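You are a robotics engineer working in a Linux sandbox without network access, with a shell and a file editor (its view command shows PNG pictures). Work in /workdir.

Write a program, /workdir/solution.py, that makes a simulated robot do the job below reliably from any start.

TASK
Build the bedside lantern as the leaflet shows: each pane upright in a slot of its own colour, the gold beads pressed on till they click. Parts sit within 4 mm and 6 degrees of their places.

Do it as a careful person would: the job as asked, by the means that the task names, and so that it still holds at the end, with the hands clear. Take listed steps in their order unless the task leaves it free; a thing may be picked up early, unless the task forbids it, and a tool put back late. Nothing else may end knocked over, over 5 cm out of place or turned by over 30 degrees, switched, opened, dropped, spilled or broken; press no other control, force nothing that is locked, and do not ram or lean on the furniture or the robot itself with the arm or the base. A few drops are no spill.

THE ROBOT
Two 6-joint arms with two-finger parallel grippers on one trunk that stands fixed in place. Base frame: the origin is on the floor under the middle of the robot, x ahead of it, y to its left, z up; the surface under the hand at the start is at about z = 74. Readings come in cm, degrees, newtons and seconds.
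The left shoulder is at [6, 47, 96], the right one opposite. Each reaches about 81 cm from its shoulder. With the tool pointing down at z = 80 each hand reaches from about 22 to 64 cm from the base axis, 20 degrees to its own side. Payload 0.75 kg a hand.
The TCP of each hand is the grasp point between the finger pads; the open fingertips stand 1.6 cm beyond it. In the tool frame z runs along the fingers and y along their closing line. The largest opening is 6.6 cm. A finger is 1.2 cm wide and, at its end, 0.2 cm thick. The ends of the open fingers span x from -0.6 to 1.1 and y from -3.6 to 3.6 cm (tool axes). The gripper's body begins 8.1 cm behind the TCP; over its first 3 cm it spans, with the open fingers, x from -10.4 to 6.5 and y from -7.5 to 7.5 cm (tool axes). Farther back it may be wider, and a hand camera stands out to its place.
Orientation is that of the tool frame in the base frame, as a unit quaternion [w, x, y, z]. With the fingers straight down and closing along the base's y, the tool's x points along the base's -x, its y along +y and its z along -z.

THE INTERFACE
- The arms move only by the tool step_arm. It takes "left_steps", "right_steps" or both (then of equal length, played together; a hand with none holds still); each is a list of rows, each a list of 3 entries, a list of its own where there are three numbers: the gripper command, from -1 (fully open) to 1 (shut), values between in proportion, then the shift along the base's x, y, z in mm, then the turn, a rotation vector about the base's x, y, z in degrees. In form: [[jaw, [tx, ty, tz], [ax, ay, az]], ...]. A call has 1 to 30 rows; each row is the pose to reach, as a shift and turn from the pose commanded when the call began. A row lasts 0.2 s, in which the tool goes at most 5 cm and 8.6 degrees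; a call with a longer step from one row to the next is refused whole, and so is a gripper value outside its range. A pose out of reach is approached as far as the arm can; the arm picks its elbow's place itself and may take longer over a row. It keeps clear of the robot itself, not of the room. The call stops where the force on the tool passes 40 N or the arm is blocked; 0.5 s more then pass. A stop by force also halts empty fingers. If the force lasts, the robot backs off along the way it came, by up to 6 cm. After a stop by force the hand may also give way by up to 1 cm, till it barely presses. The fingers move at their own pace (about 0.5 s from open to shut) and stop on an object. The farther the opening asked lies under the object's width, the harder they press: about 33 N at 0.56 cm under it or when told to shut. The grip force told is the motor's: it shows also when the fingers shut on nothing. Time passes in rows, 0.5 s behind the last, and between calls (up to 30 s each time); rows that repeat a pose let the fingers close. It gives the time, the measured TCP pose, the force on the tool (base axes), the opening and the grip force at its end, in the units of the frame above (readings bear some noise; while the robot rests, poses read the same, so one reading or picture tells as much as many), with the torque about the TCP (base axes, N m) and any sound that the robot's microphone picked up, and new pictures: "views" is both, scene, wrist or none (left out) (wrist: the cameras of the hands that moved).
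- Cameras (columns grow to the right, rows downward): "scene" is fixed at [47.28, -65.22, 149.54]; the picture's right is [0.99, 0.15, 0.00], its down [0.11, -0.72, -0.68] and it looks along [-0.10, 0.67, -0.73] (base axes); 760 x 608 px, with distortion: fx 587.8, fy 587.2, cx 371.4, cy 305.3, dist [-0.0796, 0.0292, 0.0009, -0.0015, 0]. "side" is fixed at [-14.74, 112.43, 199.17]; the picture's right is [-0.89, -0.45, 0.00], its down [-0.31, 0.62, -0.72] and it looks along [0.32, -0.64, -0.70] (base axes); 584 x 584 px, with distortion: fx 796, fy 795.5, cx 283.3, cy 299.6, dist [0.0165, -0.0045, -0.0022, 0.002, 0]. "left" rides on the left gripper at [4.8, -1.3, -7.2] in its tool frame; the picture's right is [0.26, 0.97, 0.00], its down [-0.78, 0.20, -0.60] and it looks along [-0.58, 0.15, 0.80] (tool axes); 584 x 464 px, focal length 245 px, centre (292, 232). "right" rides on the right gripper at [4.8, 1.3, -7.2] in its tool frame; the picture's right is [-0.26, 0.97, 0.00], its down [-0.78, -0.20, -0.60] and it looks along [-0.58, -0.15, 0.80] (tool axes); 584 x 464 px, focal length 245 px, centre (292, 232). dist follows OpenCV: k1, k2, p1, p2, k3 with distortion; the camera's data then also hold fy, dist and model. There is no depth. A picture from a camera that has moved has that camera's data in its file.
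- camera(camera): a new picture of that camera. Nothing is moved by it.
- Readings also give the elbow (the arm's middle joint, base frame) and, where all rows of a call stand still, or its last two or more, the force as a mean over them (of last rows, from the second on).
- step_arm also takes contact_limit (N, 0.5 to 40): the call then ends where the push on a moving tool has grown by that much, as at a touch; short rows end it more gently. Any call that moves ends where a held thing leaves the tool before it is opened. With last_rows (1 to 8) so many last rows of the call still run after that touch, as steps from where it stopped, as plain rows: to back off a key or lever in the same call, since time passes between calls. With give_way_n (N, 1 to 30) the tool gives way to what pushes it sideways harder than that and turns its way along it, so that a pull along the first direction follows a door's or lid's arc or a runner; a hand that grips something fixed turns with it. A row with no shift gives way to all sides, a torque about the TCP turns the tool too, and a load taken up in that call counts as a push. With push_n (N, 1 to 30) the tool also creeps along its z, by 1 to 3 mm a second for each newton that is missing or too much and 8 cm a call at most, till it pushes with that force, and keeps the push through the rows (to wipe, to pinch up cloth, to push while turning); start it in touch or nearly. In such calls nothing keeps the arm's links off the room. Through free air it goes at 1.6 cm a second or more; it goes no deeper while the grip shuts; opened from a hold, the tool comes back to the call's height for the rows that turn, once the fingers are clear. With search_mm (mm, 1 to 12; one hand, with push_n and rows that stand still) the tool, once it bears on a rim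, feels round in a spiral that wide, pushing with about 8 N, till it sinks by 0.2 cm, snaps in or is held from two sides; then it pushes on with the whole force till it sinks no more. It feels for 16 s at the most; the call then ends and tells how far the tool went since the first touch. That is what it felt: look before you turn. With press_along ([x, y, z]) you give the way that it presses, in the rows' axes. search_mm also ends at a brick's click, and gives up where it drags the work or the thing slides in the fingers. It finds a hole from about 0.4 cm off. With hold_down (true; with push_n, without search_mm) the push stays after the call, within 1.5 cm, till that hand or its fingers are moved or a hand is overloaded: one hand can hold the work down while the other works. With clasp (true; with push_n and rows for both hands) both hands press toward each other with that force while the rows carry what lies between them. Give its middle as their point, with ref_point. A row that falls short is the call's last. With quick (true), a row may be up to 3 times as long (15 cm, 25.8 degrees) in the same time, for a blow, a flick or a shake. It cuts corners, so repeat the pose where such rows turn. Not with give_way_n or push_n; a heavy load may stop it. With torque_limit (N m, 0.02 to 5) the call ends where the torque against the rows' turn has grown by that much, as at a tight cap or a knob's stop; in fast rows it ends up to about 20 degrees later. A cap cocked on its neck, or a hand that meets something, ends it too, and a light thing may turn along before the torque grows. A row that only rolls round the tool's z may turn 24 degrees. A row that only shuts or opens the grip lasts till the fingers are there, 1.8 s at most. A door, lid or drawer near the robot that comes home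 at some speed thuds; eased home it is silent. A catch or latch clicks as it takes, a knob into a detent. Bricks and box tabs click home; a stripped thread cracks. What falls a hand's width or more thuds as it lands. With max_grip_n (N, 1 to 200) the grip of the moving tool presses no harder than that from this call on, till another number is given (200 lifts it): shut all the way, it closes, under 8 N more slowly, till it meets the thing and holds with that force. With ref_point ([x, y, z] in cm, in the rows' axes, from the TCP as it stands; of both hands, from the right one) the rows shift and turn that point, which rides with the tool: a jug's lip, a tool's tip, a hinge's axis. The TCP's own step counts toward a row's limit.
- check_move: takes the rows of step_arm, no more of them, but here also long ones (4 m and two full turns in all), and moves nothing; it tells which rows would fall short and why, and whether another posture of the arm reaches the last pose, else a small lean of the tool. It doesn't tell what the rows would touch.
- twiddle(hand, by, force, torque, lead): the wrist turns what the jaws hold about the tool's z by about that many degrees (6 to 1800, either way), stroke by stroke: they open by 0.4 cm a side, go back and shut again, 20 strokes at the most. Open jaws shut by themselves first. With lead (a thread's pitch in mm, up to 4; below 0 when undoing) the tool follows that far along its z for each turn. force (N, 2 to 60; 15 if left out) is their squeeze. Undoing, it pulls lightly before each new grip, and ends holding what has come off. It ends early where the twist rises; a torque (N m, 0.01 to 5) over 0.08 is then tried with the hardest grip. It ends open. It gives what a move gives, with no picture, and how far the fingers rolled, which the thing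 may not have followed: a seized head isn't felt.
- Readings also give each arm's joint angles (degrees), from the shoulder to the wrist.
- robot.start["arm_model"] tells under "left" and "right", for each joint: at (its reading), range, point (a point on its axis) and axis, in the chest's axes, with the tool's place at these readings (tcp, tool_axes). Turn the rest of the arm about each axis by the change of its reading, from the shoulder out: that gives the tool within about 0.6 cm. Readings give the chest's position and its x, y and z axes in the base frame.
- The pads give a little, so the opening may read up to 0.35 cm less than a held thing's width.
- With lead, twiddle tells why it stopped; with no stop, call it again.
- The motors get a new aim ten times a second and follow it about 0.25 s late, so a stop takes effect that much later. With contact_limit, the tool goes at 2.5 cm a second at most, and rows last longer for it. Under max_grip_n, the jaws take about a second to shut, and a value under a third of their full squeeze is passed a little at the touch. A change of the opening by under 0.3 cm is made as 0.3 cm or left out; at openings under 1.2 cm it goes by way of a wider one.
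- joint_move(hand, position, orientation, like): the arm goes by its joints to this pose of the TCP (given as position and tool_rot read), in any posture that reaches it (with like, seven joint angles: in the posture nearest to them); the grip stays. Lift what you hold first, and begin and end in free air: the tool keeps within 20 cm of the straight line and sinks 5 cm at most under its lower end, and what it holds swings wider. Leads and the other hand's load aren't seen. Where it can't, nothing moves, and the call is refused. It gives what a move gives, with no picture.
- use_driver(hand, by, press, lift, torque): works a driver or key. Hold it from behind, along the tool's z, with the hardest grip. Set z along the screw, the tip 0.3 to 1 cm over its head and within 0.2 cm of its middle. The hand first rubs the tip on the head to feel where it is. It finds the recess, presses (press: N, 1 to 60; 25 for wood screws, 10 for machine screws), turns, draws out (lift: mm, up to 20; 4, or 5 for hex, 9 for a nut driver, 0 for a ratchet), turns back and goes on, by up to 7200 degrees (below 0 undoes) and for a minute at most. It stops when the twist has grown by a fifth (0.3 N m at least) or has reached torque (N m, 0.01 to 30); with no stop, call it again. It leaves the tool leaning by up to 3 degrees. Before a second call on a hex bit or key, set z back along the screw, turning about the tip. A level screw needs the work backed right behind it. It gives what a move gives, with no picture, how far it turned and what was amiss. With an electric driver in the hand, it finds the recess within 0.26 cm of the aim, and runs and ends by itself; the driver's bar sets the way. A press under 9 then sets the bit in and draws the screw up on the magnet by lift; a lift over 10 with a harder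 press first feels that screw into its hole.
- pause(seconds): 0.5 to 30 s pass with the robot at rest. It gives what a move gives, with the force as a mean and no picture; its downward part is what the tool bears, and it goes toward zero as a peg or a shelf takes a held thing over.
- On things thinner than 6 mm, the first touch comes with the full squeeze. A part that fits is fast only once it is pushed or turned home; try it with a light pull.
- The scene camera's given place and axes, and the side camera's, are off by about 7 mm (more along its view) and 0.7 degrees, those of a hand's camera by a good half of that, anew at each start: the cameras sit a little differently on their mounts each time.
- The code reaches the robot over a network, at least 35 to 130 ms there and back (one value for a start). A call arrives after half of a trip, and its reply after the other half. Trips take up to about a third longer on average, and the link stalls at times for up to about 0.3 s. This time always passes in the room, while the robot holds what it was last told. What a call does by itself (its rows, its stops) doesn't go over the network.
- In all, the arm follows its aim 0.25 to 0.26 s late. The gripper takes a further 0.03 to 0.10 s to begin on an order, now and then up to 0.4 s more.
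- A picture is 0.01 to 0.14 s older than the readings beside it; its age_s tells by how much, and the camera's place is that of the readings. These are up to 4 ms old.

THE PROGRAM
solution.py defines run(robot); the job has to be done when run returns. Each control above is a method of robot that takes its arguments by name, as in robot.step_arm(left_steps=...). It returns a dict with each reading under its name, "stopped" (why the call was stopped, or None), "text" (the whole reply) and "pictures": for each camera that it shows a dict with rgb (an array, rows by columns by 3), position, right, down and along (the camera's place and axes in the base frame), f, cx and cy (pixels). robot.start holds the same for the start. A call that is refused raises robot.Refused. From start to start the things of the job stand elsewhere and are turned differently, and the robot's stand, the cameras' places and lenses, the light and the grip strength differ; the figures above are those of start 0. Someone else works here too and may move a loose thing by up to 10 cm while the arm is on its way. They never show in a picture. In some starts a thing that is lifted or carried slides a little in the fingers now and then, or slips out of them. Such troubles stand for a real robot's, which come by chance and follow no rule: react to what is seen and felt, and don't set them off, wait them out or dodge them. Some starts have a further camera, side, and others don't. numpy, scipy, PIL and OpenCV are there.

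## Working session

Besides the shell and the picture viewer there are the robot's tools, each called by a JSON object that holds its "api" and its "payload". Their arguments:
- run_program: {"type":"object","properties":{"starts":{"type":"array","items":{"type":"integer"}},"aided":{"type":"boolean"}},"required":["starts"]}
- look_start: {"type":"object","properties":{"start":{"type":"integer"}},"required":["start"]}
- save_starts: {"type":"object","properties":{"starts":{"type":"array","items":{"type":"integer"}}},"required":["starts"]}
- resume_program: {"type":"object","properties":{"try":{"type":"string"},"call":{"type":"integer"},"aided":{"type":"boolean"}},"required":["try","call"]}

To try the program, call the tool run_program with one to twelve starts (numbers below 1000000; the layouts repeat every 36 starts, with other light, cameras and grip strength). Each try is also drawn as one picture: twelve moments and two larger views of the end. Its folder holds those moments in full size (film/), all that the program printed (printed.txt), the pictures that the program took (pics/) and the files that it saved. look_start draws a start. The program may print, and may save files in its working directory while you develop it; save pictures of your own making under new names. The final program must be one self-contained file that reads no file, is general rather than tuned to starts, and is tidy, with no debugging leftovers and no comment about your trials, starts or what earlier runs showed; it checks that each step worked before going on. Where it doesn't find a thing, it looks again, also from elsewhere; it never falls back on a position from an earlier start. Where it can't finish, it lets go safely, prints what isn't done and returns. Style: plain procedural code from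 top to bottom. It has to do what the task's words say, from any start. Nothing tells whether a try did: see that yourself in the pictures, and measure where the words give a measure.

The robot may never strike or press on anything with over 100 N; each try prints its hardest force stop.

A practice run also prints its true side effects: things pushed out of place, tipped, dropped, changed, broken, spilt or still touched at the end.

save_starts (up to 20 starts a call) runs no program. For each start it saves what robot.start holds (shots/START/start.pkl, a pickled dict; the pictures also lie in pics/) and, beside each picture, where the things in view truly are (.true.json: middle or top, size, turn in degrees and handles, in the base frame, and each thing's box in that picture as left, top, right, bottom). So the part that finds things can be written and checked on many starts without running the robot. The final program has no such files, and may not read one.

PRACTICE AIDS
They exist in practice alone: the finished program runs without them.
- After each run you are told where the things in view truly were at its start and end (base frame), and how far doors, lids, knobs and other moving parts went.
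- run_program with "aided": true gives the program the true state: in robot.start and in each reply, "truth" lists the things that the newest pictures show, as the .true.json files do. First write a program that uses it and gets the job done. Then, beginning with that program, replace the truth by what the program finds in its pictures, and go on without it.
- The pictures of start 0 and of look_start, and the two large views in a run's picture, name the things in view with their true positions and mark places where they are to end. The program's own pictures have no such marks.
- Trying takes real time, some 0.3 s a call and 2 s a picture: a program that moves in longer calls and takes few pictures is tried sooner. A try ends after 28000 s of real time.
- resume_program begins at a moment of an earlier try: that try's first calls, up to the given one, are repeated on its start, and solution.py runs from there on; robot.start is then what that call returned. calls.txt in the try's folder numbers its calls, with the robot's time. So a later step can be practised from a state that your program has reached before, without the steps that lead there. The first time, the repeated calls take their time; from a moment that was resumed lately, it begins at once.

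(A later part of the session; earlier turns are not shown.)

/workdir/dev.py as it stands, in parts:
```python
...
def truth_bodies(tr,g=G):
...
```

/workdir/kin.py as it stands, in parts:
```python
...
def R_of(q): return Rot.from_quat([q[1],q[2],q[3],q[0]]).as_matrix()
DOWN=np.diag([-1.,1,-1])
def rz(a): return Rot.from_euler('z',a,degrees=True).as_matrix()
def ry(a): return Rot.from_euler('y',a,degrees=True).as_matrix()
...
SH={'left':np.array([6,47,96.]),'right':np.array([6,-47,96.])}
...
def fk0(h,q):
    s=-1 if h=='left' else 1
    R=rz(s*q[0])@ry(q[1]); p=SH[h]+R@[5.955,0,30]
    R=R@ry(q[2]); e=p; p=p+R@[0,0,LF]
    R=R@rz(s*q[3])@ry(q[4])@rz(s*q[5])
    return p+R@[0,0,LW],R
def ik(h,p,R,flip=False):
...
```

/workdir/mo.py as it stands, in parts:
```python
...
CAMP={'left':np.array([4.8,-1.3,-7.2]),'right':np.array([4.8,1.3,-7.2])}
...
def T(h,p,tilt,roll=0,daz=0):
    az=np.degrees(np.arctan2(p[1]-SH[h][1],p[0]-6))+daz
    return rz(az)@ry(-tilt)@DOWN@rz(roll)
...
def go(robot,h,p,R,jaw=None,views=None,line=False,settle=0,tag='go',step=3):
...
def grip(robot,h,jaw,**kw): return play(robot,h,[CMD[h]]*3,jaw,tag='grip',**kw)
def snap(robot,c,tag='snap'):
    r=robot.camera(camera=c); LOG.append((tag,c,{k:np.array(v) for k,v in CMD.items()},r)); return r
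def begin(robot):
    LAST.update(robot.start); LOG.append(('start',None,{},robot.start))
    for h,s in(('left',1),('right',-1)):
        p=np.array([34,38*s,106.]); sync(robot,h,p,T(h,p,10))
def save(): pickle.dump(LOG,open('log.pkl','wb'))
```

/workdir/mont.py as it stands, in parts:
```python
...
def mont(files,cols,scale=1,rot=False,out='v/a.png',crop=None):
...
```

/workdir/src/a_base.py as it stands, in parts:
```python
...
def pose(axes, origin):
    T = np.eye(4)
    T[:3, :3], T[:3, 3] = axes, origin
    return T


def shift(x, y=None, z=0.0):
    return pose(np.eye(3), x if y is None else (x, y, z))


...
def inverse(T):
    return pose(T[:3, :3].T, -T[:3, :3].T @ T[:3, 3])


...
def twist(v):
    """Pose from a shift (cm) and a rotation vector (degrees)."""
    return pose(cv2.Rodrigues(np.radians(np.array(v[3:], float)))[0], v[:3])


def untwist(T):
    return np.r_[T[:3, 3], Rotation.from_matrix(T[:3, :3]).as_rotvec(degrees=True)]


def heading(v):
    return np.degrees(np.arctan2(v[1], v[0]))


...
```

```bash
cd /workdir && cat > t3.py <<'E'
from dev import *
import kin
from scipy.optimize import least_squares
C=pickle.load(open('cams.pkl','rb'))
def FK(h,q): p,R=kin.fk0(h,q); return pose(R,p)
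data=[]
for st in(0,4,14):
  for h in('left','right'):
    D=[c for c in C if c['key']==st and c['h']==h and c['W']>.45]
    Q=[kin.ik(h,c['read'][h+'_position'],kin.R_of(c['read'][h+'_tool_rot'])) for c in D]
    M=[inverse(FK(h,q))@c['stated'] for q,c in zip(Q,D)]
    M0=M[0]@twist(np.mean([untwist(inverse(M[0])@m) for m in M],0))
    tools=[c['stated']@inverse(M0) for c in D]; Q=[kin.ik(h,T[:3,3],T[:3,:3]) for T in tools]
    true=[c['cam']@inverse(M0) for c in D]
    data.append((st,h,np.array(Q),true,np.array([c['cmd'] for c in D])))
def grav(h,q):
    def U(q):
        s=-1 if h=='left' else 1
        R=kin.rz(s*q[0])@kin.ry(q[1]); e=R@[5.955,0,30]; R=R@kin.ry(q[2]); w=e+R@[0,0,30]; p,Rt=kin.fk0(h,q); p=p-kin.SH[h]
        return (.8*e[2]*.7+.8*(e[2]+w[2])/2+.9*(w[2]*.6+p[2]*.4))*.0981
    return np.array([(U(q+d)-U(q-d))/np.radians(.02) for d in np.eye(6)*.01])
models={
 'off':(0,lambda h,q,c,x:(0,np.eye(4))),
 'base':(6,lambda h,q,c,x:(0,shift(kin.SH[h])@twist(x)@shift(-kin.SH[h]))),
 'shift':(3,lambda h,q,c,x:(0,shift(x))),
 'gain':(6,lambda h,q,c,x:(x*(q-[50,30,70,0,60,0])/60,np.eye(4))),
 'grav':(3,lambda h,q,c,x:(np.array([0,x[0],x[1],0,x[2],0])*grav(h,q)/3,np.eye(4))),
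 'back':(6,lambda h,q,c,x:(x*np.clip((c-q+[0,1,.5,0,.15,0])/[.13,.85,.25,.18,.25,.2],-1,1),np.eye(4))),
 'shift+gain':(9,lambda h,q,c,x:(x[3:]*(q-[50,30,70,0,60,0])/60,shift(x[:3]))),
 'shift+back':(9,lambda h,q,c,x:(x[3:]*np.clip((c-q+[0,1,.5,0,.15,0])/[.13,.85,.25,.18,.25,.2],-1,1),shift(x[:3]))),
}
if __name__=='__main__':
 for name,(n,f) in models.items():
  print(name)
  for st,h,Q,true,Cm in data:
    def res(x):
        o=[]
        for q,U,c in zip(Q,true,Cm):
            dq,B=f(h,q,c,x[12:]); o.append(untwist(inverse(B@FK(h,q+x[:6]+dq)@twist(x[6:12]))@U))
        return np.concatenate(o+[x*.05])
    o=least_squares(res,np.zeros(12+n)); print(' ',st,h[0],o.x[:6],o.x[6:9],o.x[12:],'rms',o.fun[:-12-n].reshape(-1,6).std(0))
E
time python t3.py
```

```text
off
  0 l [-0.7   0.59 -0.47  0.84  1.18  0.17] [ 0.28  0.08 -0.71] [] rms [0.13 0.1  0.1  0.13 0.16 0.13]
  0 r [ 1.74  0.53 -1.05 -4.09  0.14 -1.24] [-0.05 -0.22 -0.04] [] rms [0.09 0.08 0.07 0.14 0.14 0.22]
  4 l [-0.83 -1.38  1.54  3.6  -2.38  1.73] [ 0.1  -0.37  0.09] [] rms [0.19 0.17 0.11 0.09 0.09 0.12]
  4 r [ 0.25  0.06 -0.02 -0.19 -0.47  0.34] [ 0.33 -0.48 -0.36] [] rms [0.06 0.06 0.07 0.12 0.13 0.13]
  14 l [-0.13  0.3  -0.27  0.11  0.27  2.98] [ 0.52 -0.37 -0.4 ] [] rms [0.04 0.04 0.04 0.07 0.08 0.08]
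  14 r [-1.49 -0.35 -0.3   4.43  1.37 -0.39] [-0.14  0.03  0.52] [] rms [0.11 0.09 0.06 0.11 0.13 0.1 ]
base
  0 l [-0.13 -0.18  0.31  0.66  1.06  0.38] [ 0.41 -0.   -0.45] [0.54 0.1  0.22 0.04 0.24 0.13] rms [0.06 0.03 0.05 0.09 0.07 0.12]
  0 r [ 0.83 -0.5  -0.78 -4.54  0.26 -1.29] [-0.04 -0.19 -0.2 ] [ 0.    0.27 -0.3  -0.18  0.86  0.83] rms [0.04 0.06 0.07 0.13 0.1  0.19]
  4 l [-0.56 -0.14 -0.08  3.25 -2.14  1.57] [-0.04 -0.36  0.12] [-0.78  0.34  0.25 -0.21  0.47  0.56] rms [0.03 0.04 0.05 0.08 0.07 0.12]
  4 r [ 0.1   0.69 -0.5   0.09 -0.54  0.31] [ 0.29 -0.5  -0.39] [-0.16 -0.19  0.14 -0.12 -0.29  0.1 ] rms [0.06 0.04 0.05 0.09 0.12 0.12]
  14 l [-0.02  0.57 -0.12  0.06  0.28  3.02] [ 0.53 -0.38 -0.45] [ 0.12 -0.01 -0.11 -0.38 -0.24  0.02] rms [0.04 0.03 0.03 0.06 0.06 0.08]
  14 r [-0.57  0.57 -1.13  4.06  1.53 -0.23] [-0.19  0.15  0.36] [ 0.06 -0.47 -0.11  0.52  0.13 -0.57] rms [0.01 0.02 0.02 0.03 0.04 0.08]
shift
  0 l [-0.18  0.06  0.26  0.77  1.03  0.42] [ 0.41 -0.02 -0.46] [0.61 0.2  0.23] rms [0.07 0.03 0.06 0.09 0.07 0.12]
  0 r [ 2.02  0.61 -1.14 -4.15  0.19 -1.1 ] [-0.03 -0.18 -0.03] [ 0.24 -0.21  0.05] rms [0.09 0.08 0.07 0.15 0.12 0.21]
  4 l [-0.84  0.17 -0.23  3.62 -2.21  1.72] [-0.05 -0.39  0.05] [-0.48  0.63  0.3 ] rms [0.08 0.05 0.08 0.08 0.08 0.12]
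  4 r [ 0.01  0.35 -0.32 -0.15 -0.48  0.22] [ 0.3  -0.52 -0.43] [-0.28  0.07  0.  ] rms [0.05 0.04 0.06 0.1  0.12 0.13]
  14 l [-0.04  0.19 -0.19  0.1   0.32  3.02] [ 0.54 -0.38 -0.47] [ 0.12  0.   -0.12] rms [0.04 0.03 0.03 0.07 0.08 0.08]
  14 r [-0.94  0.35 -1.22  4.37  1.53 -0.12] [-0.19  0.16  0.32] [ 0.28 -0.68 -0.09] rms [0.04 0.03 0.04 0.05 0.05 0.09]
gain
  0 l [-0.75  0.84 -0.6   0.82  1.01  0.17] [ 0.35  0.08 -0.89] [-0.71 -0.14  0.   -0.11  0.25 -0.13] rms [0.12 0.08 0.08 0.12 0.15 0.13]
  0 r [ 1.75  0.6  -1.08 -4.14  0.09 -1.23] [-0.04 -0.24 -0.11] [-0.29 -0.4  -0.54 -0.4  -0.39 -0.11] rms [0.1  0.08 0.06 0.12 0.12 0.19]
  4 l [-0.85 -1.63  1.82  3.64 -2.38  1.7 ] [ 0.07 -0.38  0.13] [ 0.11 -0.49 -1.1  -0.11 -0.95  0.  ] rms [0.13 0.12 0.06 0.09 0.07 0.17]
  4 r [ 0.3  -0.03  0.1  -0.19 -0.41  0.35] [ 0.31 -0.51 -0.32] [ 0.21 -0.07 -0.31 -0.14 -0.61 -0.04] rms [0.05 0.05 0.06 0.1  0.08 0.12]
  14 l [-0.13  0.28 -0.27  0.12  0.29  2.99] [ 0.53 -0.37 -0.38] [ 0.02  0.07 -0.01  0.14 -0.   -0.03] rms [0.04 0.04 0.04 0.07 0.06 0.08]
  14 r [-1.48 -0.33 -0.18  4.45  1.21 -0.39] [-0.15  0.03  0.42] [-0.16 -0.5  -0.64  0.05 -0.34 -0.02] rms [0.1  0.08 0.06 0.11 0.12 0.1 ]
grav
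  0 l [-0.71  0.4  -1.63  0.85  1.16  0.16] [ 0.29  0.08 -0.7 ] [-0.06 -0.89 -0.46] rms [0.13 0.1  0.1  0.13 0.15 0.13]
  0 r [ 1.73  0.15 -1.67 -4.06 -0.09 -1.25] [-0.05 -0.22 -0.03] [-0.12 -0.49 -2.96] rms [0.08 0.08 0.07 0.13 0.11 0.22]
  4 l [-0.85 -2.21  0.55  3.63 -2.47  1.71] [ 0.1  -0.37  0.12] [-0.27 -0.81 -1.35] rms [0.18 0.16 0.06 0.1  0.09 0.13]
  4 r [ 0.27 -0.16  1.29 -0.17 -0.62  0.34] [ 0.33 -0.5  -0.34] [-0.08  1.01 -3.34] rms [0.05 0.07 0.07 0.11 0.1  0.12]
  14 l [-0.14  0.17 -0.75  0.11  0.27  2.98] [ 0.52 -0.37 -0.4 ] [-0.04 -0.38  0.06] rms [0.04 0.04 0.04 0.07 0.08 0.08]
  14 r [-1.51 -0.78 -1.3   4.46  1.26 -0.4 ] [-0.14  0.04  0.53] [-0.13 -0.81 -1.46] rms [0.11 0.09 0.05 0.1  0.12 0.1 ]
back
  0 l [-0.71  0.53 -0.44  0.84  1.24  0.15] [ 0.27  0.07 -0.67] [ 0.02  0.02 -0.05 -0.06 -0.02 -0.07] rms [0.12 0.1  0.11 0.12 0.14 0.12]
  0 r [ 1.75  0.52 -1.11 -4.08  0.18 -1.23] [-0.02 -0.22 -0.01] [-0.04 -0.04 -0.07 -0.17 -0.09 -0.23] rms [0.08 0.08 0.06 0.1  0.12 0.13]
  4 l [-0.83 -1.43  1.57  3.59 -2.35  1.74] [ 0.09 -0.38  0.11] [-0.01  0.02 -0.05 -0.1  -0.03 -0.12] rms [0.18 0.16 0.1  0.09 0.09 0.09]
  4 r [ 0.26  0.07 -0.01 -0.17 -0.47  0.34] [ 0.33 -0.5  -0.37] [-0.01 -0.03 -0.02 -0.05 -0.11 -0.05] rms [0.06 0.06 0.07 0.1  0.11 0.12]
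  14 l [-0.14  0.27 -0.29  0.11  0.33  2.98] [ 0.51 -0.37 -0.36] [ 0.03 -0.01  0.01  0.04  0.05 -0.03] rms [0.04 0.05 0.04 0.07 0.06 0.07]
  14 r [-1.51 -0.34 -0.3   4.43  1.36 -0.39] [-0.14  0.03  0.5 ] [-0.03 -0.01 -0.02 -0.    0.02 -0.04] rms [0.11 0.09 0.06 0.11 0.13 0.08]
shift+gain
  0 l [-0.2  -0.05  0.39  0.76  1.01  0.42] [ 0.43 -0.02 -0.62] [ 0.67  0.13  0.07 -0.27 -0.31 -0.33 -0.16 -0.17 -0.07] rms [0.06 0.03 0.05 0.09 0.07 0.11]
  0 r [ 2.08  0.47 -0.96 -4.2   0.15 -1.08] [-0.02 -0.2  -0.14] [ 0.34 -0.16 -0.06 -0.27 -0.5  -0.67 -0.38 -0.56 -0.11] rms [0.1  0.08 0.05 0.12 0.07 0.18]
  4 l [-0.82  0.19 -0.18  3.62 -2.3   1.71] [-0.03 -0.39 -0.19] [-0.45  0.57  0.13 -0.39 -0.31 -0.37 -0.02 -0.21 -0.07] rms [0.06 0.05 0.07 0.08 0.08 0.12]
  4 r [ 0.16  0.25 -0.19 -0.18 -0.44  0.29] [ 0.3  -0.53 -0.42] [-0.17  0.01 -0.01  0.02 -0.06 -0.24 -0.12 -0.46 -0.05] rms [0.05 0.04 0.06 0.1  0.08 0.11]
  14 l [-0.05 -0.27  0.2   0.12  0.42  3.02] [ 0.54 -0.38 -0.56] [ 0.24 -0.14 -0.37  0.19 -0.17 -0.41  0.16 -0.32 -0.02] rms [0.04 0.03 0.03 0.06 0.06 0.07]
  14 r [-0.93  0.35 -1.19  4.39  1.47 -0.11] [-0.18  0.15  0.19] [ 0.3  -0.64 -0.19 -0.18 -0.22 -0.24  0.14 -0.16 -0.05] rms [0.04 0.04 0.04 0.04 0.04 0.08]
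shift+back
  0 l [-0.22 -0.08  0.39  0.76  1.08  0.4 ] [ 0.39 -0.03 -0.43] [ 0.62  0.14  0.2   0.02 -0.01 -0.05 -0.08 -0.03 -0.05] rms [0.06 0.04 0.06 0.08 0.06 0.11]
  0 r [ 2.02  0.64 -1.21 -4.14  0.21 -1.1 ] [ 0.   -0.19  0.04] [ 0.2  -0.22  0.12 -0.04 -0.04 -0.07 -0.16 -0.11 -0.22] rms [0.08 0.08 0.06 0.1  0.09 0.13]
  4 l [-0.83  0.16 -0.24  3.61 -2.19  1.74] [-0.05 -0.39  0.03] [-0.47  0.63  0.26 -0.04  0.   -0.02 -0.07 -0.03 -0.14] rms [0.07 0.05 0.08 0.07 0.07 0.1 ]
  4 r [ 0.02  0.45 -0.37 -0.13 -0.52  0.22] [ 0.29 -0.53 -0.44] [-0.3   0.03  0.05 -0.03 -0.05 -0.04 -0.05 -0.1  -0.05] rms [0.05 0.03 0.06 0.09 0.1  0.12]
  14 l [-0.05  0.1  -0.23  0.1   0.44  3.03] [ 0.53 -0.39 -0.51] [ 0.16 -0.01 -0.25  0.04 -0.01 -0.02  0.05  0.03 -0.04] rms [0.04 0.03 0.04 0.07 0.05 0.07]
  14 r [-0.96  0.4  -1.29  4.37  1.54 -0.13] [-0.2   0.16  0.28] [ 0.27 -0.68 -0.12 -0.03  0.    0.01  0.03  0.01 -0.05] rms [0.04 0.04 0.04 0.04 0.04 0.08]
real	0m20.648s
user	0m20.804s
sys	0m0.020s
```

```bash
cd /workdir
ls shots/0 shots/0/pics; cat truth_all.py; cat > t4.py <<'E'
from dev import *
import kin
for st in range(36):
    tr={}
    for f in sorted(glob.glob(f'shots/{st}/pics/*.true.json')):
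        j=json.load(open(f)); j=j if isinstance(j,list) else j.get('things',j)
        if len(j)>len(tr): tr=j
    try: b=truth_bodies(tr)
    except Exception as e: print(st,'err',len(tr)); continue
    d=lambda n,h:np.linalg.norm((b[n][1][:3,3]-kin.SH[h])[:2])
    P=b['plinth'][1]; B=b['board'][1]
    print(st,'B',B[:2,3].round(0),'P-B',(P[:2,3]-B[:2,3]).round(0),'yaw %.0f'%heading(P[:,0]),'PL %.0f PR %.0f'%(d('plinth','left'),d('plinth','right')),
      'candle',(b['candle'][1][:2,3]-B[:2,3]).round(0),'L %.0f R %.0f'%(d('candle','left'),d('candle','right')),'roof',(b['roof'][1][:2,3]-B[:2,3]).round(0),'R %.0f'%d('roof','right'),'pane %.0f post %.0f'%(d('pane3','left'),d('post0','right')))
E
python t4.py
```

```text
shots/0:
pics
start.pkl

shots/0/pics:
000_left.json
000_left.png
000_left.true.json
000_right.json
000_right.png
000_right.true.json
000_scene.json
000_scene.png
000_scene.true.json
000_side.json
000_side.png
000_side.true.json
import json,glob,pickle,numpy as np
for s in range(36):
    th={}
    allt=[]
    for f in sorted(glob.glob(f'shots/{s}/pics/*.true.json')):
        for t in json.load(open(f))['things']:
            k=(t['name'],tuple(t['centre']))
            if k not in th: th[k]=t
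    d=pickle.load(open(f'shots/{s}/start.pkl','rb'))
    print('==',s,list(d['pictures']),'scene',d['pictures']['scene']['position'],d['pictures']['scene']['f'],d['pictures']['scene']['rgb'].shape,'L',d['left_position'],'R',d['right_position'])
    print('   ',' | '.join(f"{k[0].replace('lantern ','')} {k[1][0]},{k[1][1]},{k[1][2]} y{t['yaw']} t{t['tilt']}" for k,t in th.items()))
0 B [52.  3.] P-B [-0. -0.] yaw 0 PL 63 PR 68 candle [  4. -15.] L 77 R 61 roof [  5. -32.] R 54 pane 57 post 48
1 B [51.  4.] P-B [-0. -0.] yaw -1 PL 63 PR 68 candle [  4. -19.] L 79 R 58 roof [  5. -34.] R 52 pane 57 post 48
2 B [56.  5.] P-B [0. 0.] yaw -1 PL 66 PR 72 candle [ 10. -15.] L 83 R 70 roof [  3. -36.] R 56 pane 61 post 52
3 B [52.  3.] P-B [-0. -0.] yaw 0 PL 63 PR 68 candle [  8. -17.] L 81 R 63 roof [  5. -38.] R 52 pane 57 post 48
4 B [47. -2.] P-B [-0. -0.] yaw 0 PL 64 PR 61 candle [ 10. -17.] L 83 R 58 roof [  5. -33.] R 47 pane 56 post 41
5 B [52.  3.] P-B [-0. -0.] yaw 0 PL 63 PR 68 candle [ 11. -16.] L 82 R 66 roof [  4. -34.] R 52 pane 57 post 48
6 B [45. 13.] P-B [-0.  0.] yaw 1 PL 52 PR 72 candle [ 12. -17.] L 72 R 67 roof [  4. -36.] R 50 pane 47 post 52
7 B [56. -2.] P-B [ 0. -0.] yaw 0 PL 70 PR 68 candle [  2. -15.] L 83 R 61 roof [  2. -33.] R 54 pane 64 post 48
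8 B [47. 10.] P-B [-3. -0.] yaw 81 PL 54 PR 68 candle [  7. -15.] L 71 R 63 roof [  7. -35.] R 53 pane 50 post 50
9 B [46. -2.] P-B [ 0. -0.] yaw 1 PL 64 PR 60 candle [  5. -15.] L 79 R 55 roof [  2. -36.] R 44 pane 55 post 41
10 B [52. -7.] P-B [-0. -0.] yaw 0 PL 71 PR 61 candle [  8. -14.] L 87 R 59 roof [  0. -37.] R 46 pane 62 post 41
11 B [52.  8.] P-B [-0.  0.] yaw 0 PL 60 PR 71 candle [  2. -15.] L 71 R 62 roof [  2. -33.] R 52 pane 55 post 52
12 B [52. -7.] P-B [-0. -0.] yaw 0 PL 71 PR 61 candle [  5. -14.] L 85 R 57 roof [  5. -34.] R 51 pane 62 post 41
13 B [52.  8.] P-B [-0.  0.] yaw 0 PL 60 PR 71 candle [  8. -14.] L 76 R 67 roof [  4. -38.] R 52 pane 55 post 52
14 B [47.  3.] P-B [-0. -0.] yaw 0 PL 60 PR 64 candle [  3. -14.] L 72 R 57 roof [  4. -34.] R 48 pane 53 post 45
15 B [56.  3.] P-B [ 0. -0.] yaw 0 PL 67 PR 71 candle [  7. -21.] L 87 R 65 roof [  7. -38.] R 59 pane 62 post 51
16 B [56.  4.] P-B [1. 4.] yaw -179 PL 64 PR 75 candle [  5. -10.] L 76 R 69 roof [  1. -33.] R 54 pane 61 post 52
17 B [47.  8.] P-B [-0.  0.] yaw 0 PL 56 PR 68 candle [  6. -16.] L 72 R 61 roof [  3. -35.] R 48 pane 51 post 49
18 B [46. -1.] P-B [0. 0.] yaw -2 PL 62 PR 61 candle [  6. -20.] L 82 R 53 roof [  4. -39.] R 44 pane 55 post 41
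19 B [51. 10.] P-B [ 0. -0.] yaw -1 PL 58 PR 72 candle [  4. -16.] L 72 R 63 roof [  0. -31.] R 52 pane 54 post 52
20 B [46.  4.] P-B [0. 0.] yaw 0 PL 59 PR 64 candle [  9. -14.] L 75 R 61 roof [  3. -35.] R 45 pane 52 post 44
21 B [55. -6.] P-B [-0. -0.] yaw 1 PL 72 PR 64 candle [  4. -20.] L 90 R 58 roof [  8. -38.] R 58 pane 65 post 45
22 B [52. -2.] P-B [-2.  3.] yaw 88 PL 64 PR 65 candle [  9. -12.] L 82 R 64 roof [  7. -35.] R 54 pane 60 post 44
23 B [56.  8.] P-B [ 0. -0.] yaw 0 PL 63 PR 75 candle [  8. -15.] L 79 R 71 roof [  0. -39.] R 53 pane 59 post 55
24 B [56.  8.] P-B [0. 0.] yaw 0 PL 64 PR 75 candle [  7. -15.] L 79 R 70 roof [  5. -34.] R 60 pane 60 post 55
25 B [52. -7.] P-B [-0. -0.] yaw 0 PL 71 PR 61 candle [  8. -14.] L 87 R 59 roof [ -0. -29.] R 47 pane 62 post 41
26 B [61. -6.] P-B [ 1. -2.] yaw 93 PL 78 PR 69 candle [ 11. -15.] L 94 R 71 roof [  3. -33.] R 59 pane 71 post 50
27 B [56.  8.] P-B [-0.  1.] yaw 174 PL 62 PR 75 candle [  9. -17.] L 81 R 70 roof [ -1. -33.] R 53 pane 59 post 54
28 B [56.  9.] P-B [0. 0.] yaw 1 PL 62 PR 75 candle [  8. -14.] L 78 R 72 roof [  6. -33.] R 60 pane 58 post 55
29 B [47.  3.] P-B [-0. -0.] yaw 0 PL 60 PR 64 candle [  7. -15.] L 76 R 59 roof [  2. -30.] R 47 pane 53 post 45
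30 B [56.  8.] P-B [0. 0.] yaw 0 PL 64 PR 75 candle [  5. -19.] L 80 R 66 roof [  6. -35.] R 59 pane 60 post 55
31 B [47.  8.] P-B [-0.  0.] yaw 0 PL 56 PR 68 candle [  2. -14.] L 68 R 59 roof [ -0. -32.] R 46 pane 51 post 49
32 B [55.  4.] P-B [ 0. -0.] yaw -1 PL 65 PR 71 candle [ 11. -14.] L 83 R 70 roof [  8. -37.] R 59 pane 60 post 51
33 B [52.  3.] P-B [-0. -0.] yaw 0 PL 63 PR 68 candle [  2. -15.] L 76 R 59 roof [  2. -32.] R 50 pane 57 post 48
34 B [56.  3.] P-B [ 0. -0.] yaw 0 PL 67 PR 71 candle [  8. -14.] L 83 R 68 roof [  7. -32.] R 60 pane 62 post 51
35 B [62. -7.] P-B [0. 0.] yaw 0 PL 77 PR 68 candle [ 11. -20.] L 99 R 70 roof [  2. -39.] R 57 pane 71 post 49
```

```bash
cd /workdir && cat > ex5.py <<'E'
def aim(h,target,dist,az,el,roll=0):
    # camera looks along azimuth az, el below horizontal
    s=1 if h=='right' else -1
    Rc=np.array([[-.26*s,.97,0],[-.78,-.2*s,-.6],[-.58,-.15*s,.8]]).T
    u,_,v=np.linalg.svd(Rc); Rc=u@v
    R=rz(az)@ry(-(90-el-36))@DOWN@rz(roll)
    d=R@(Rc@[0,-.45,1]); d/=np.linalg.norm(d)
    d0=rz(az)@ry(el)@[1,0,0]
    a=np.cross(d,d0); R=Rot.from_rotvec(a/max(np.linalg.norm(a),1e-9)*np.arccos(np.clip(d@d0,-1,1))).as_matrix()@R
    return np.array(target)-d0*dist-R@CAMP[h],R
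def run(robot):
    begin(robot)
    tr=robot.start['truth']
    pl=np.array([47,8,100.])
    go(robot,'left',pl,T('left',pl,0))
    p=np.array([33,-13,104.]); go(robot,'right',p,T('right',p,35,0,10))
    for roll in(0,45,90,135,165,-45,-90,-135):
        go(robot,'left',pl,T('left',pl,0,roll)); snap(robot,'right','gr')
    grip(robot,'left',0)
    for roll in(-135,-90,-45,0,45,90,135):
        go(robot,'left',pl,T('left',pl,0,roll)); snap(robot,'right','gr')
    grip(robot,'left',1)
    for roll in(135,90,45,0,-45,-90):
        go(robot,'left',pl,T('left',pl,0,roll)); snap(robot,'right','gr')
    go(robot,'left',pl,T('left',pl,0,0),jaw=-1)
    p=np.array([34,38,106.]); go(robot,'left',p,T('left',p,10))
    roof=np.array([t for t in tr if 'roof' in t['name']][0]['centre'])
    P=np.array(tr[0]['centre'])
    h='right'
    for tg,dist,az,el in((roof+[0,0,2],22,20,75),(roof+[0,0,2],18,10,55),(roof+[0,0,2],18,-20,60),(roof+[0,0,2],18,50,60),
                        (P+[-13,-26,13],14,20,50),(P+[-13,-26,13],14,20,25),(P+[-13,-22,13],14,50,35),(P+[-14,0,0],20,40,65),(P+[-14,0,0],17,30,55)):
        p,R=aim(h,tg,dist,az,el)
        if ik(h,p,R) is None: print('no',tg,az,el); continue
        print(p.round(0),ik(h,p,R).round(0))
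        up=np.array([0,0,104-p[2]]); go(robot,h,p+up,R); go(robot,h,p,R,line=True); snap(robot,h,'part'); go(robot,h,p+up,R,line=True)
    save()
E
cat kin.py mo.py ex5.py > solution.py; cat dry.py; python dry.py
```

```text
import sys,pickle,numpy as np
import solution
d=pickle.load(open('shots/0/start.pkl','rb'))
class R:
    start=d
    def step_arm(self,**k):
        for h in('left_steps','right_steps'):
            if h in k: assert len(k[h])<=30
        return {k:v for k,v in d.items() if k!='pictures'}
solution.run(R())Traceback (most recent call last):
  File "/workdir/dry.py", line 10, in <module>
    solution.run(R())
    ~~~~~~~~~~~~^^^^^
  File "/workdir/solution.py", line 103, in run
    begin(robot)
    ~~~~~^^^^^^^
  File "/workdir/solution.py", line 90, in begin
    p=np.array([34,38*s,106.]); sync(robot,h,p,T(h,p,10))
                                ~~~~^^^^^^^^^^^^^^^^^^^^^
  File "/workdir/solution.py", line 51, in sync
    r=robot.joint_move(hand=h,position=list(map(float,p)),orientation=[q[3],q[0],q[1],q[2]])
      ^^^^^^^^^^^^^^^^
AttributeError: 'R' object has no attribute 'joint_move'
```

```bash
cd /workdir && cat > dry.py <<'E'
import sys,pickle,json,glob,numpy as np
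import solution as S
d=pickle.load(open('shots/%s/start.pkl'%(sys.argv[1:]or[0])[0],'rb'))
d['truth']=max((json.load(open(f))['things'] for f in glob.glob('shots/%s/pics/*.true.json'%(sys.argv[1:]or[0])[0])),key=len)
class R:
    start=d; P={}
    def rep(s):
        o=dict(stopped=None,text='')
        for h,(p,R) in s.P.items():
            q=S.Rot.from_matrix(R).as_quat(); o[h+'_position']=p; o[h+'_tool_rot']=[q[3],*q[:3]]
        return o
    def joint_move(s,hand,position,orientation): s.P[hand]=np.array(position),S.R_of(orientation); return s.rep()
    def camera(s,camera): return s.rep()
    def step_arm(s,**k):
        for h in('left','right'):
            if h+'_steps' in k:
                a=np.array([[0]*6]+[r[1]+r[2] for r in k[h+'_steps']]); dd=np.diff(a,axis=0)
                if np.linalg.norm(dd[:,:3],axis=1).max()>50 or np.linalg.norm(dd[:,3:],axis=1).max()>12: print('long',dd.max(0))
                p,R=s.P[h]; s.P[h]=p+a[-1,:3]/10,S.Rot.from_rotvec(a[-1,3:],degrees=True).as_matrix()@R
        return s.rep()
S.save=lambda:0
S.run(R())
E
python dry.py
```

```text
Traceback (most recent call last):
  File "/workdir/dry.py", line 22, in <module>
    S.run(R())
    ~~~~~^^^^^
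  File "/workdir/solution.py", line 106, in run
    go(robot,'left',pl,T('left',pl,0))
    ~~^^^^^^^^^^^^^^^^^^^^^^^^^^^^^^^^
  File "/workdir/solution.py", line 66, in go
    q1=ik(h,p,R); assert q1 is not None,(h,p)
                         ^^^^^^^^^^^^^^
AssertionError: ('left', array([ 47.,   8., 100.]))
```

```bash
cd /workdir && sed -i 's/pl=np.array(\[47,8,100.\])/pl=np.array([44,12,98.])/; s/p=np.array(\[33,-13,104.\])/p=np.array([36,-3,104.])/; s/T(.right.,p,35,0,10)/T("right",p,35,0,5)/' ex5.py && cat kin.py mo.py ex5.py > solution.py; python dry.py
```

```text
[ 56. -30.  94.] [18. 36. 60.  3. 81. -4.]
[ 54. -30.  89.] [20. 21. 97. -1. 39.  9.]
[ 54. -29.  90.] [ 25.  27.  86. -13.  53.  49.]
[ 56. -31.  90.] [ 13.  29.  81.  16.  58. -46.]
[ 38. -24.  96.] [ 39.  -6. 122. -10.  38.  23.]
[ 35. -25.  95.] [ 47. -14. 145. -94.  18. 110.]
[ 37. -22.  95.] [ 31.  -7. 130.  45.  22. -58.]
[36.  1. 89.] [58. 38. 67. -1. 62. 17.]
[36.  1. 86.] [ 61.  35.  80. -13.  44.  37.]
```

{"api": "run_program", "payload": {"starts": [0], "aided": true}}

```text
start 0: the program ran to its end; ended at 149 s after 87 calls; force stops 0; side effects: none; picture: runs/009_start0/film.png
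truly, at the start (base frame, cm): lantern plinth middle [51.5, 3.0, 76.5], turned -90.0 degrees; electric candle middle [55.8, -11.8, 78.0], turned 30.0 degrees; lantern post middle [38.5, -12.0, 81.7], turned -90.0 degrees; lantern post middle [38.5, -16.4, 81.7], turned -90.0 degrees; lantern post middle [38.5, -20.8, 81.7], turned -90.0 degrees; lantern post middle [38.5, -25.2, 81.7], turned -90.0 degrees; lantern post middle [38.5, -29.6, 81.7], turned -90.0 degrees; lantern post middle [38.5, -34.0, 81.7], turned -90.0 degrees; green pane middle [41.8, 39.0, 80.4], turned -90.0 degrees; blue pane middle [41.8, 30.0, 80.4], turned -90.0 degrees; orange pane middle [41.8, 21.0, 80.4], turned -90.0 degrees; green pane middle [56.8, 30.0, 80.4], turned -90.0 degrees; blue pane middle [56.8, 21.0, 80.4], turned -90.0 degrees; orange pane middle [56.8, 39.0, 80.4], turned -90.0 degrees; lantern roof middle [56.7, -28.8, 77.4], turned -178.0 degrees; gold bead middle [32.6, 23.6, 75.4], turned 2.0 degrees
truly, at the end (base frame, cm): lantern plinth middle [51.5, 3.0, 76.5], turned -90.0 degrees; electric candle middle [55.8, -11.8, 78.0], turned 30.0 degrees; lantern post middle [38.5, -12.0, 81.7], turned -90.0 degrees; lantern post middle [38.5, -16.4, 81.7], turned -90.0 degrees; lantern post middle [38.5, -20.8, 81.7], turned -90.0 degrees; lantern post middle [38.5, -25.2, 81.7], turned -90.0 degrees; lantern post middle [38.5, -29.6, 81.7], turned -90.0 degrees; lantern post middle [38.5, -34.0, 81.7], turned -90.0 degrees; green pane middle [41.8, 39.0, 80.4], turned -90.0 degrees; blue pane middle [41.8, 30.0, 80.4], turned -90.0 degrees; orange pane middle [41.8, 21.0, 80.4], turned -90.0 degrees; green pane middle [56.8, 30.0, 80.4], turned -90.0 degrees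; blue pane middle [56.8, 21.0, 80.4], turned -90.0 degrees; orange pane middle [56.8, 39.0, 80.4], turned -90.0 degrees; lantern roof middle [56.7, -28.8, 77.4], turned -178.0 degrees; gold bead middle [32.6, 23.6, 75.4], turned 2.0 degrees
[ 56. -30.  94.] [18. 36. 60.  3. 81. -4.]
[ 54. -30.  89.] [20. 21. 97. -1. 39.  9.]
[ 54. -29.  90.] [ 25.  27.  86. -13.  53.  49.]
[ 56. -31.  90.] [ 13.  29.  81.  16.  58. -46.]
[ 38. -24.  96.] [ 39.  -6. 122. -10.  38.  23.]
[ 35. -25.  95.] [ 47. -14. 145. -94.  18. 110.]
[ 37. -22.  95.] [ 31.  -7. 130.  45.  22. -58.]
[36.  1. 89.] [58. 38. 67. -1. 62. 17.]
[36.  1. 86.] [ 61.  35.  80. -13.  44.  37.]
```

```bash
cd /workdir && ls runs/009_start0/pics | grep png | tr '\n' ' '; python - <<'E'
import glob
from mont import mont
fs=sorted(glob.glob('runs/009_start0/pics/*right.png'))
print(len(fs))
mont(fs[1:9],4,.75,True)
E
```

```text
000_left.png 000_right.png 000_scene.png 000_side.png 007_right.png 010_right.png 012_right.png 015_right.png 017_right.png 021_right.png 024_right.png 026_right.png 030_right.png 032_right.png 035_right.png 037_right.png 040_right.png 042_right.png 045_right.png 048_right.png 051_right.png 053_right.png 056_right.png 058_right.png 061_right.png 068_right.png 073_right.png 078_right.png 083_right.png 088_right.png 093_right.png 098_right.png 103_right.png 108_right.png 31
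```

View /workdir/v/a.png

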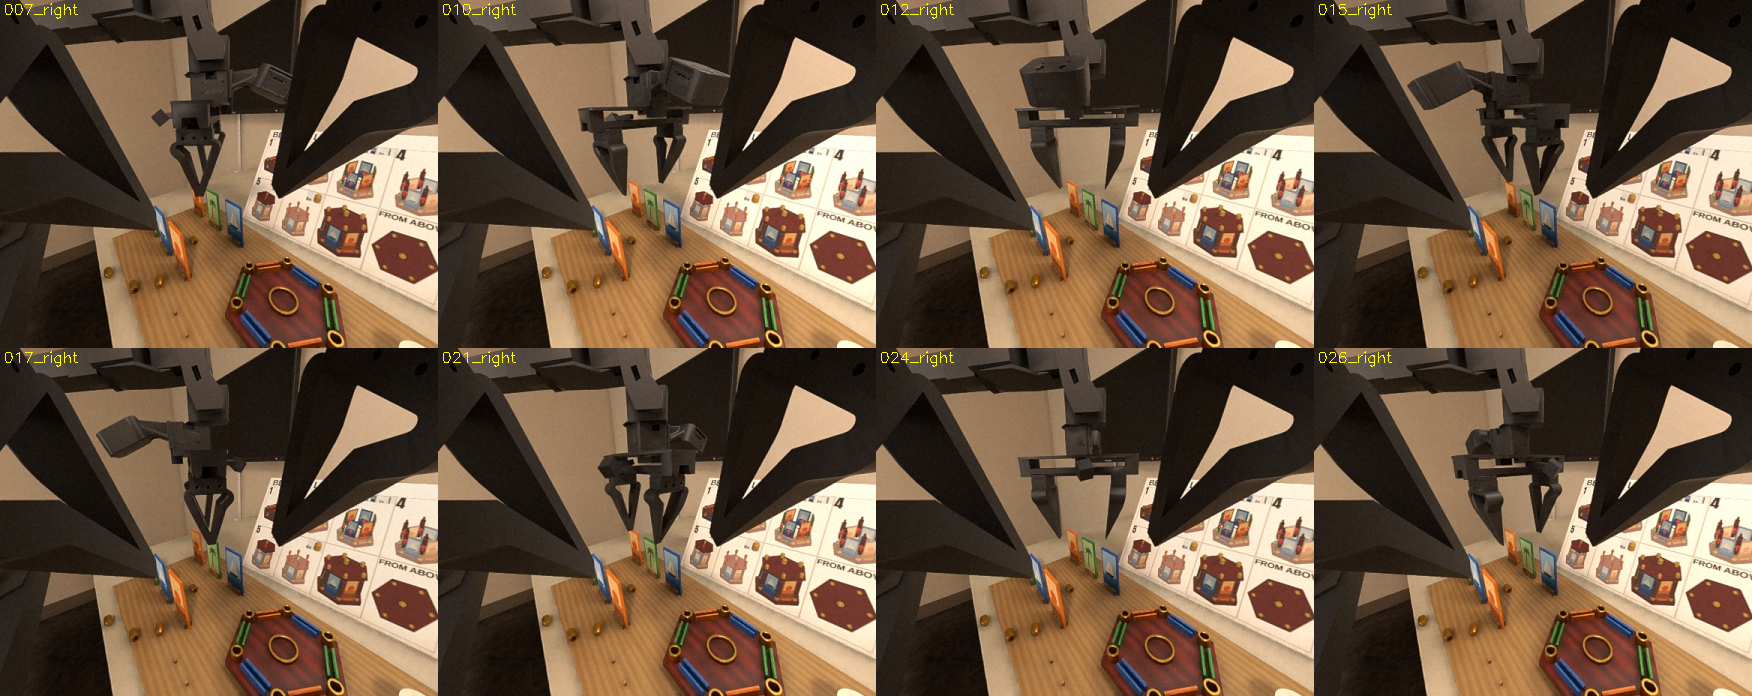

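```bash
cd /workdir && python - <<'E'
import cv2,numpy as np
ims=[]
for n in('007','012','024','040','045','056'):
    im=cv2.imread(f'runs/009_start0/pics/{n}_right.png')[::-1,::-1][40:280,150:400]
    im=(255*(im/255)**.55).astype(np.uint8)
    ims.append(cv2.resize(im,None,fx=2.2,fy=2.2,interpolation=cv2.INTER_CUBIC))
cv2.imwrite('v/a.png',np.vstack([np.hstack(ims[:3]),np.hstack(ims[3:])]))
E
```

```text
(no output)
```

View /workdir/v/a.png

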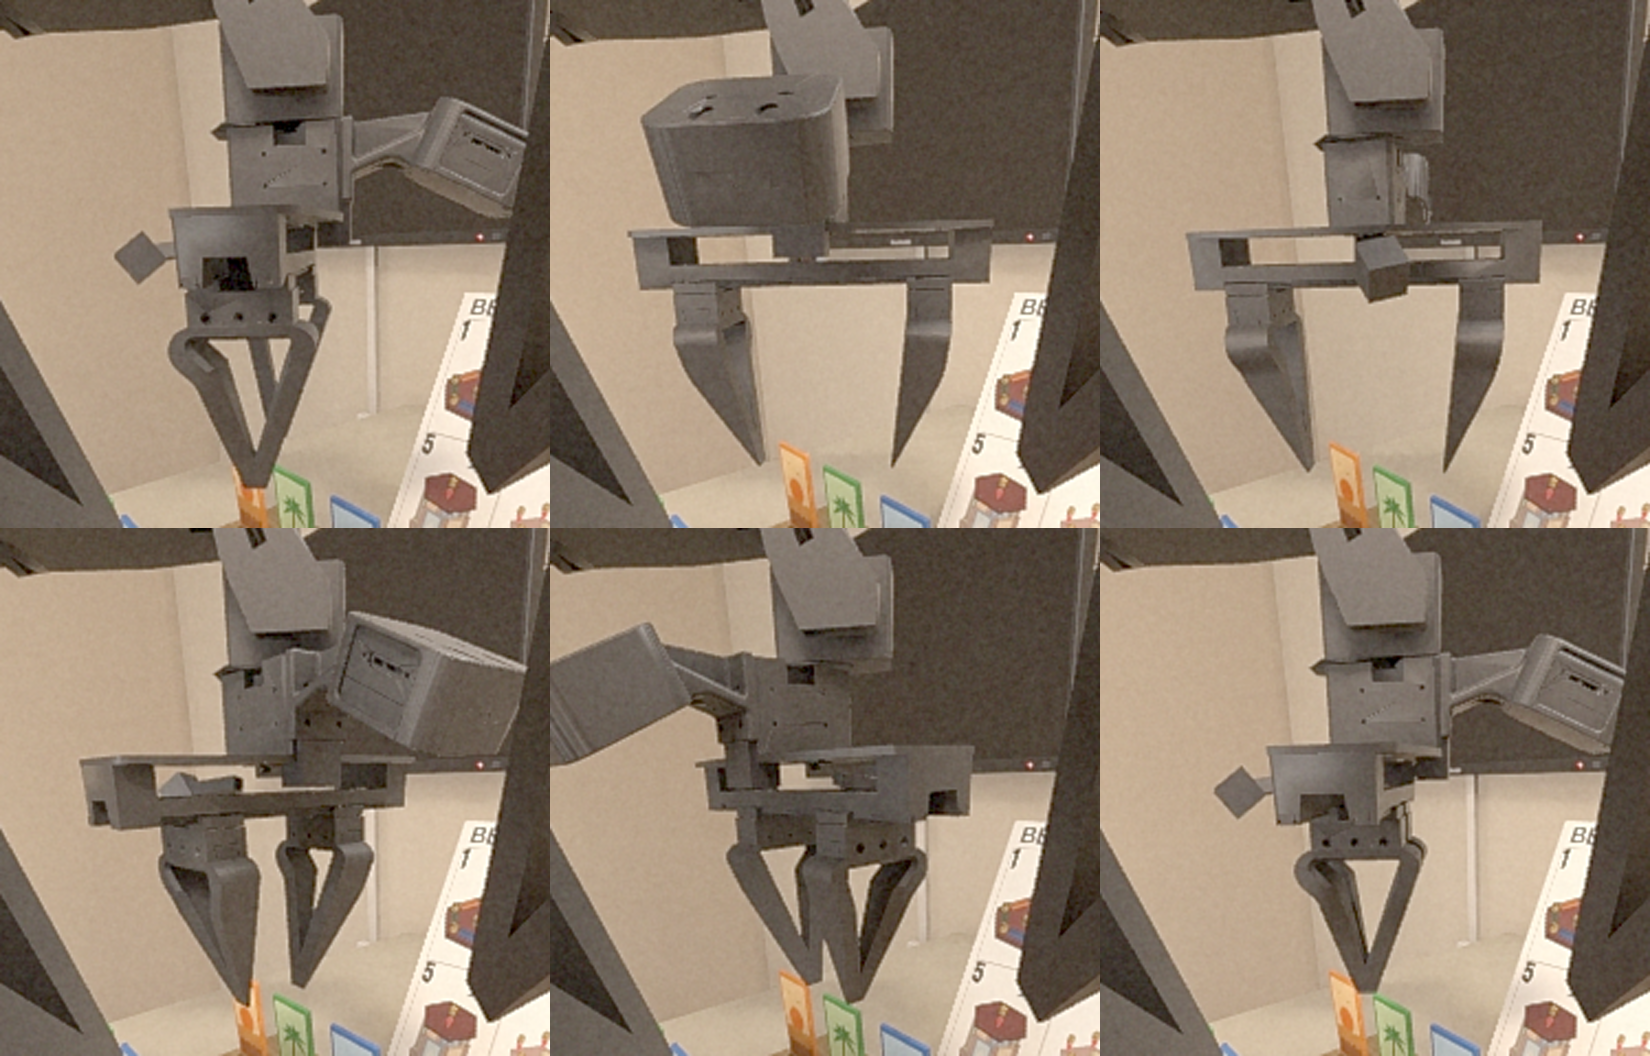

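```bash
cd /workdir && python - <<'E'
import cv2,numpy as np
ims=[]
for n in('068','073','078','088','093','108'):
    im=cv2.imread(f'runs/009_start0/pics/{n}_right.png')[::-1,::-1][180:464,100:480]
    im=(255*(im/255)**.75).astype(np.uint8)
    ims.append(cv2.resize(im,None,fx=1.6,fy=1.6,interpolation=cv2.INTER_CUBIC))
cv2.imwrite('v/a.png',np.vstack([np.hstack(ims[:3]),np.hstack(ims[3:])]))
E
```

```text
(no output)
```

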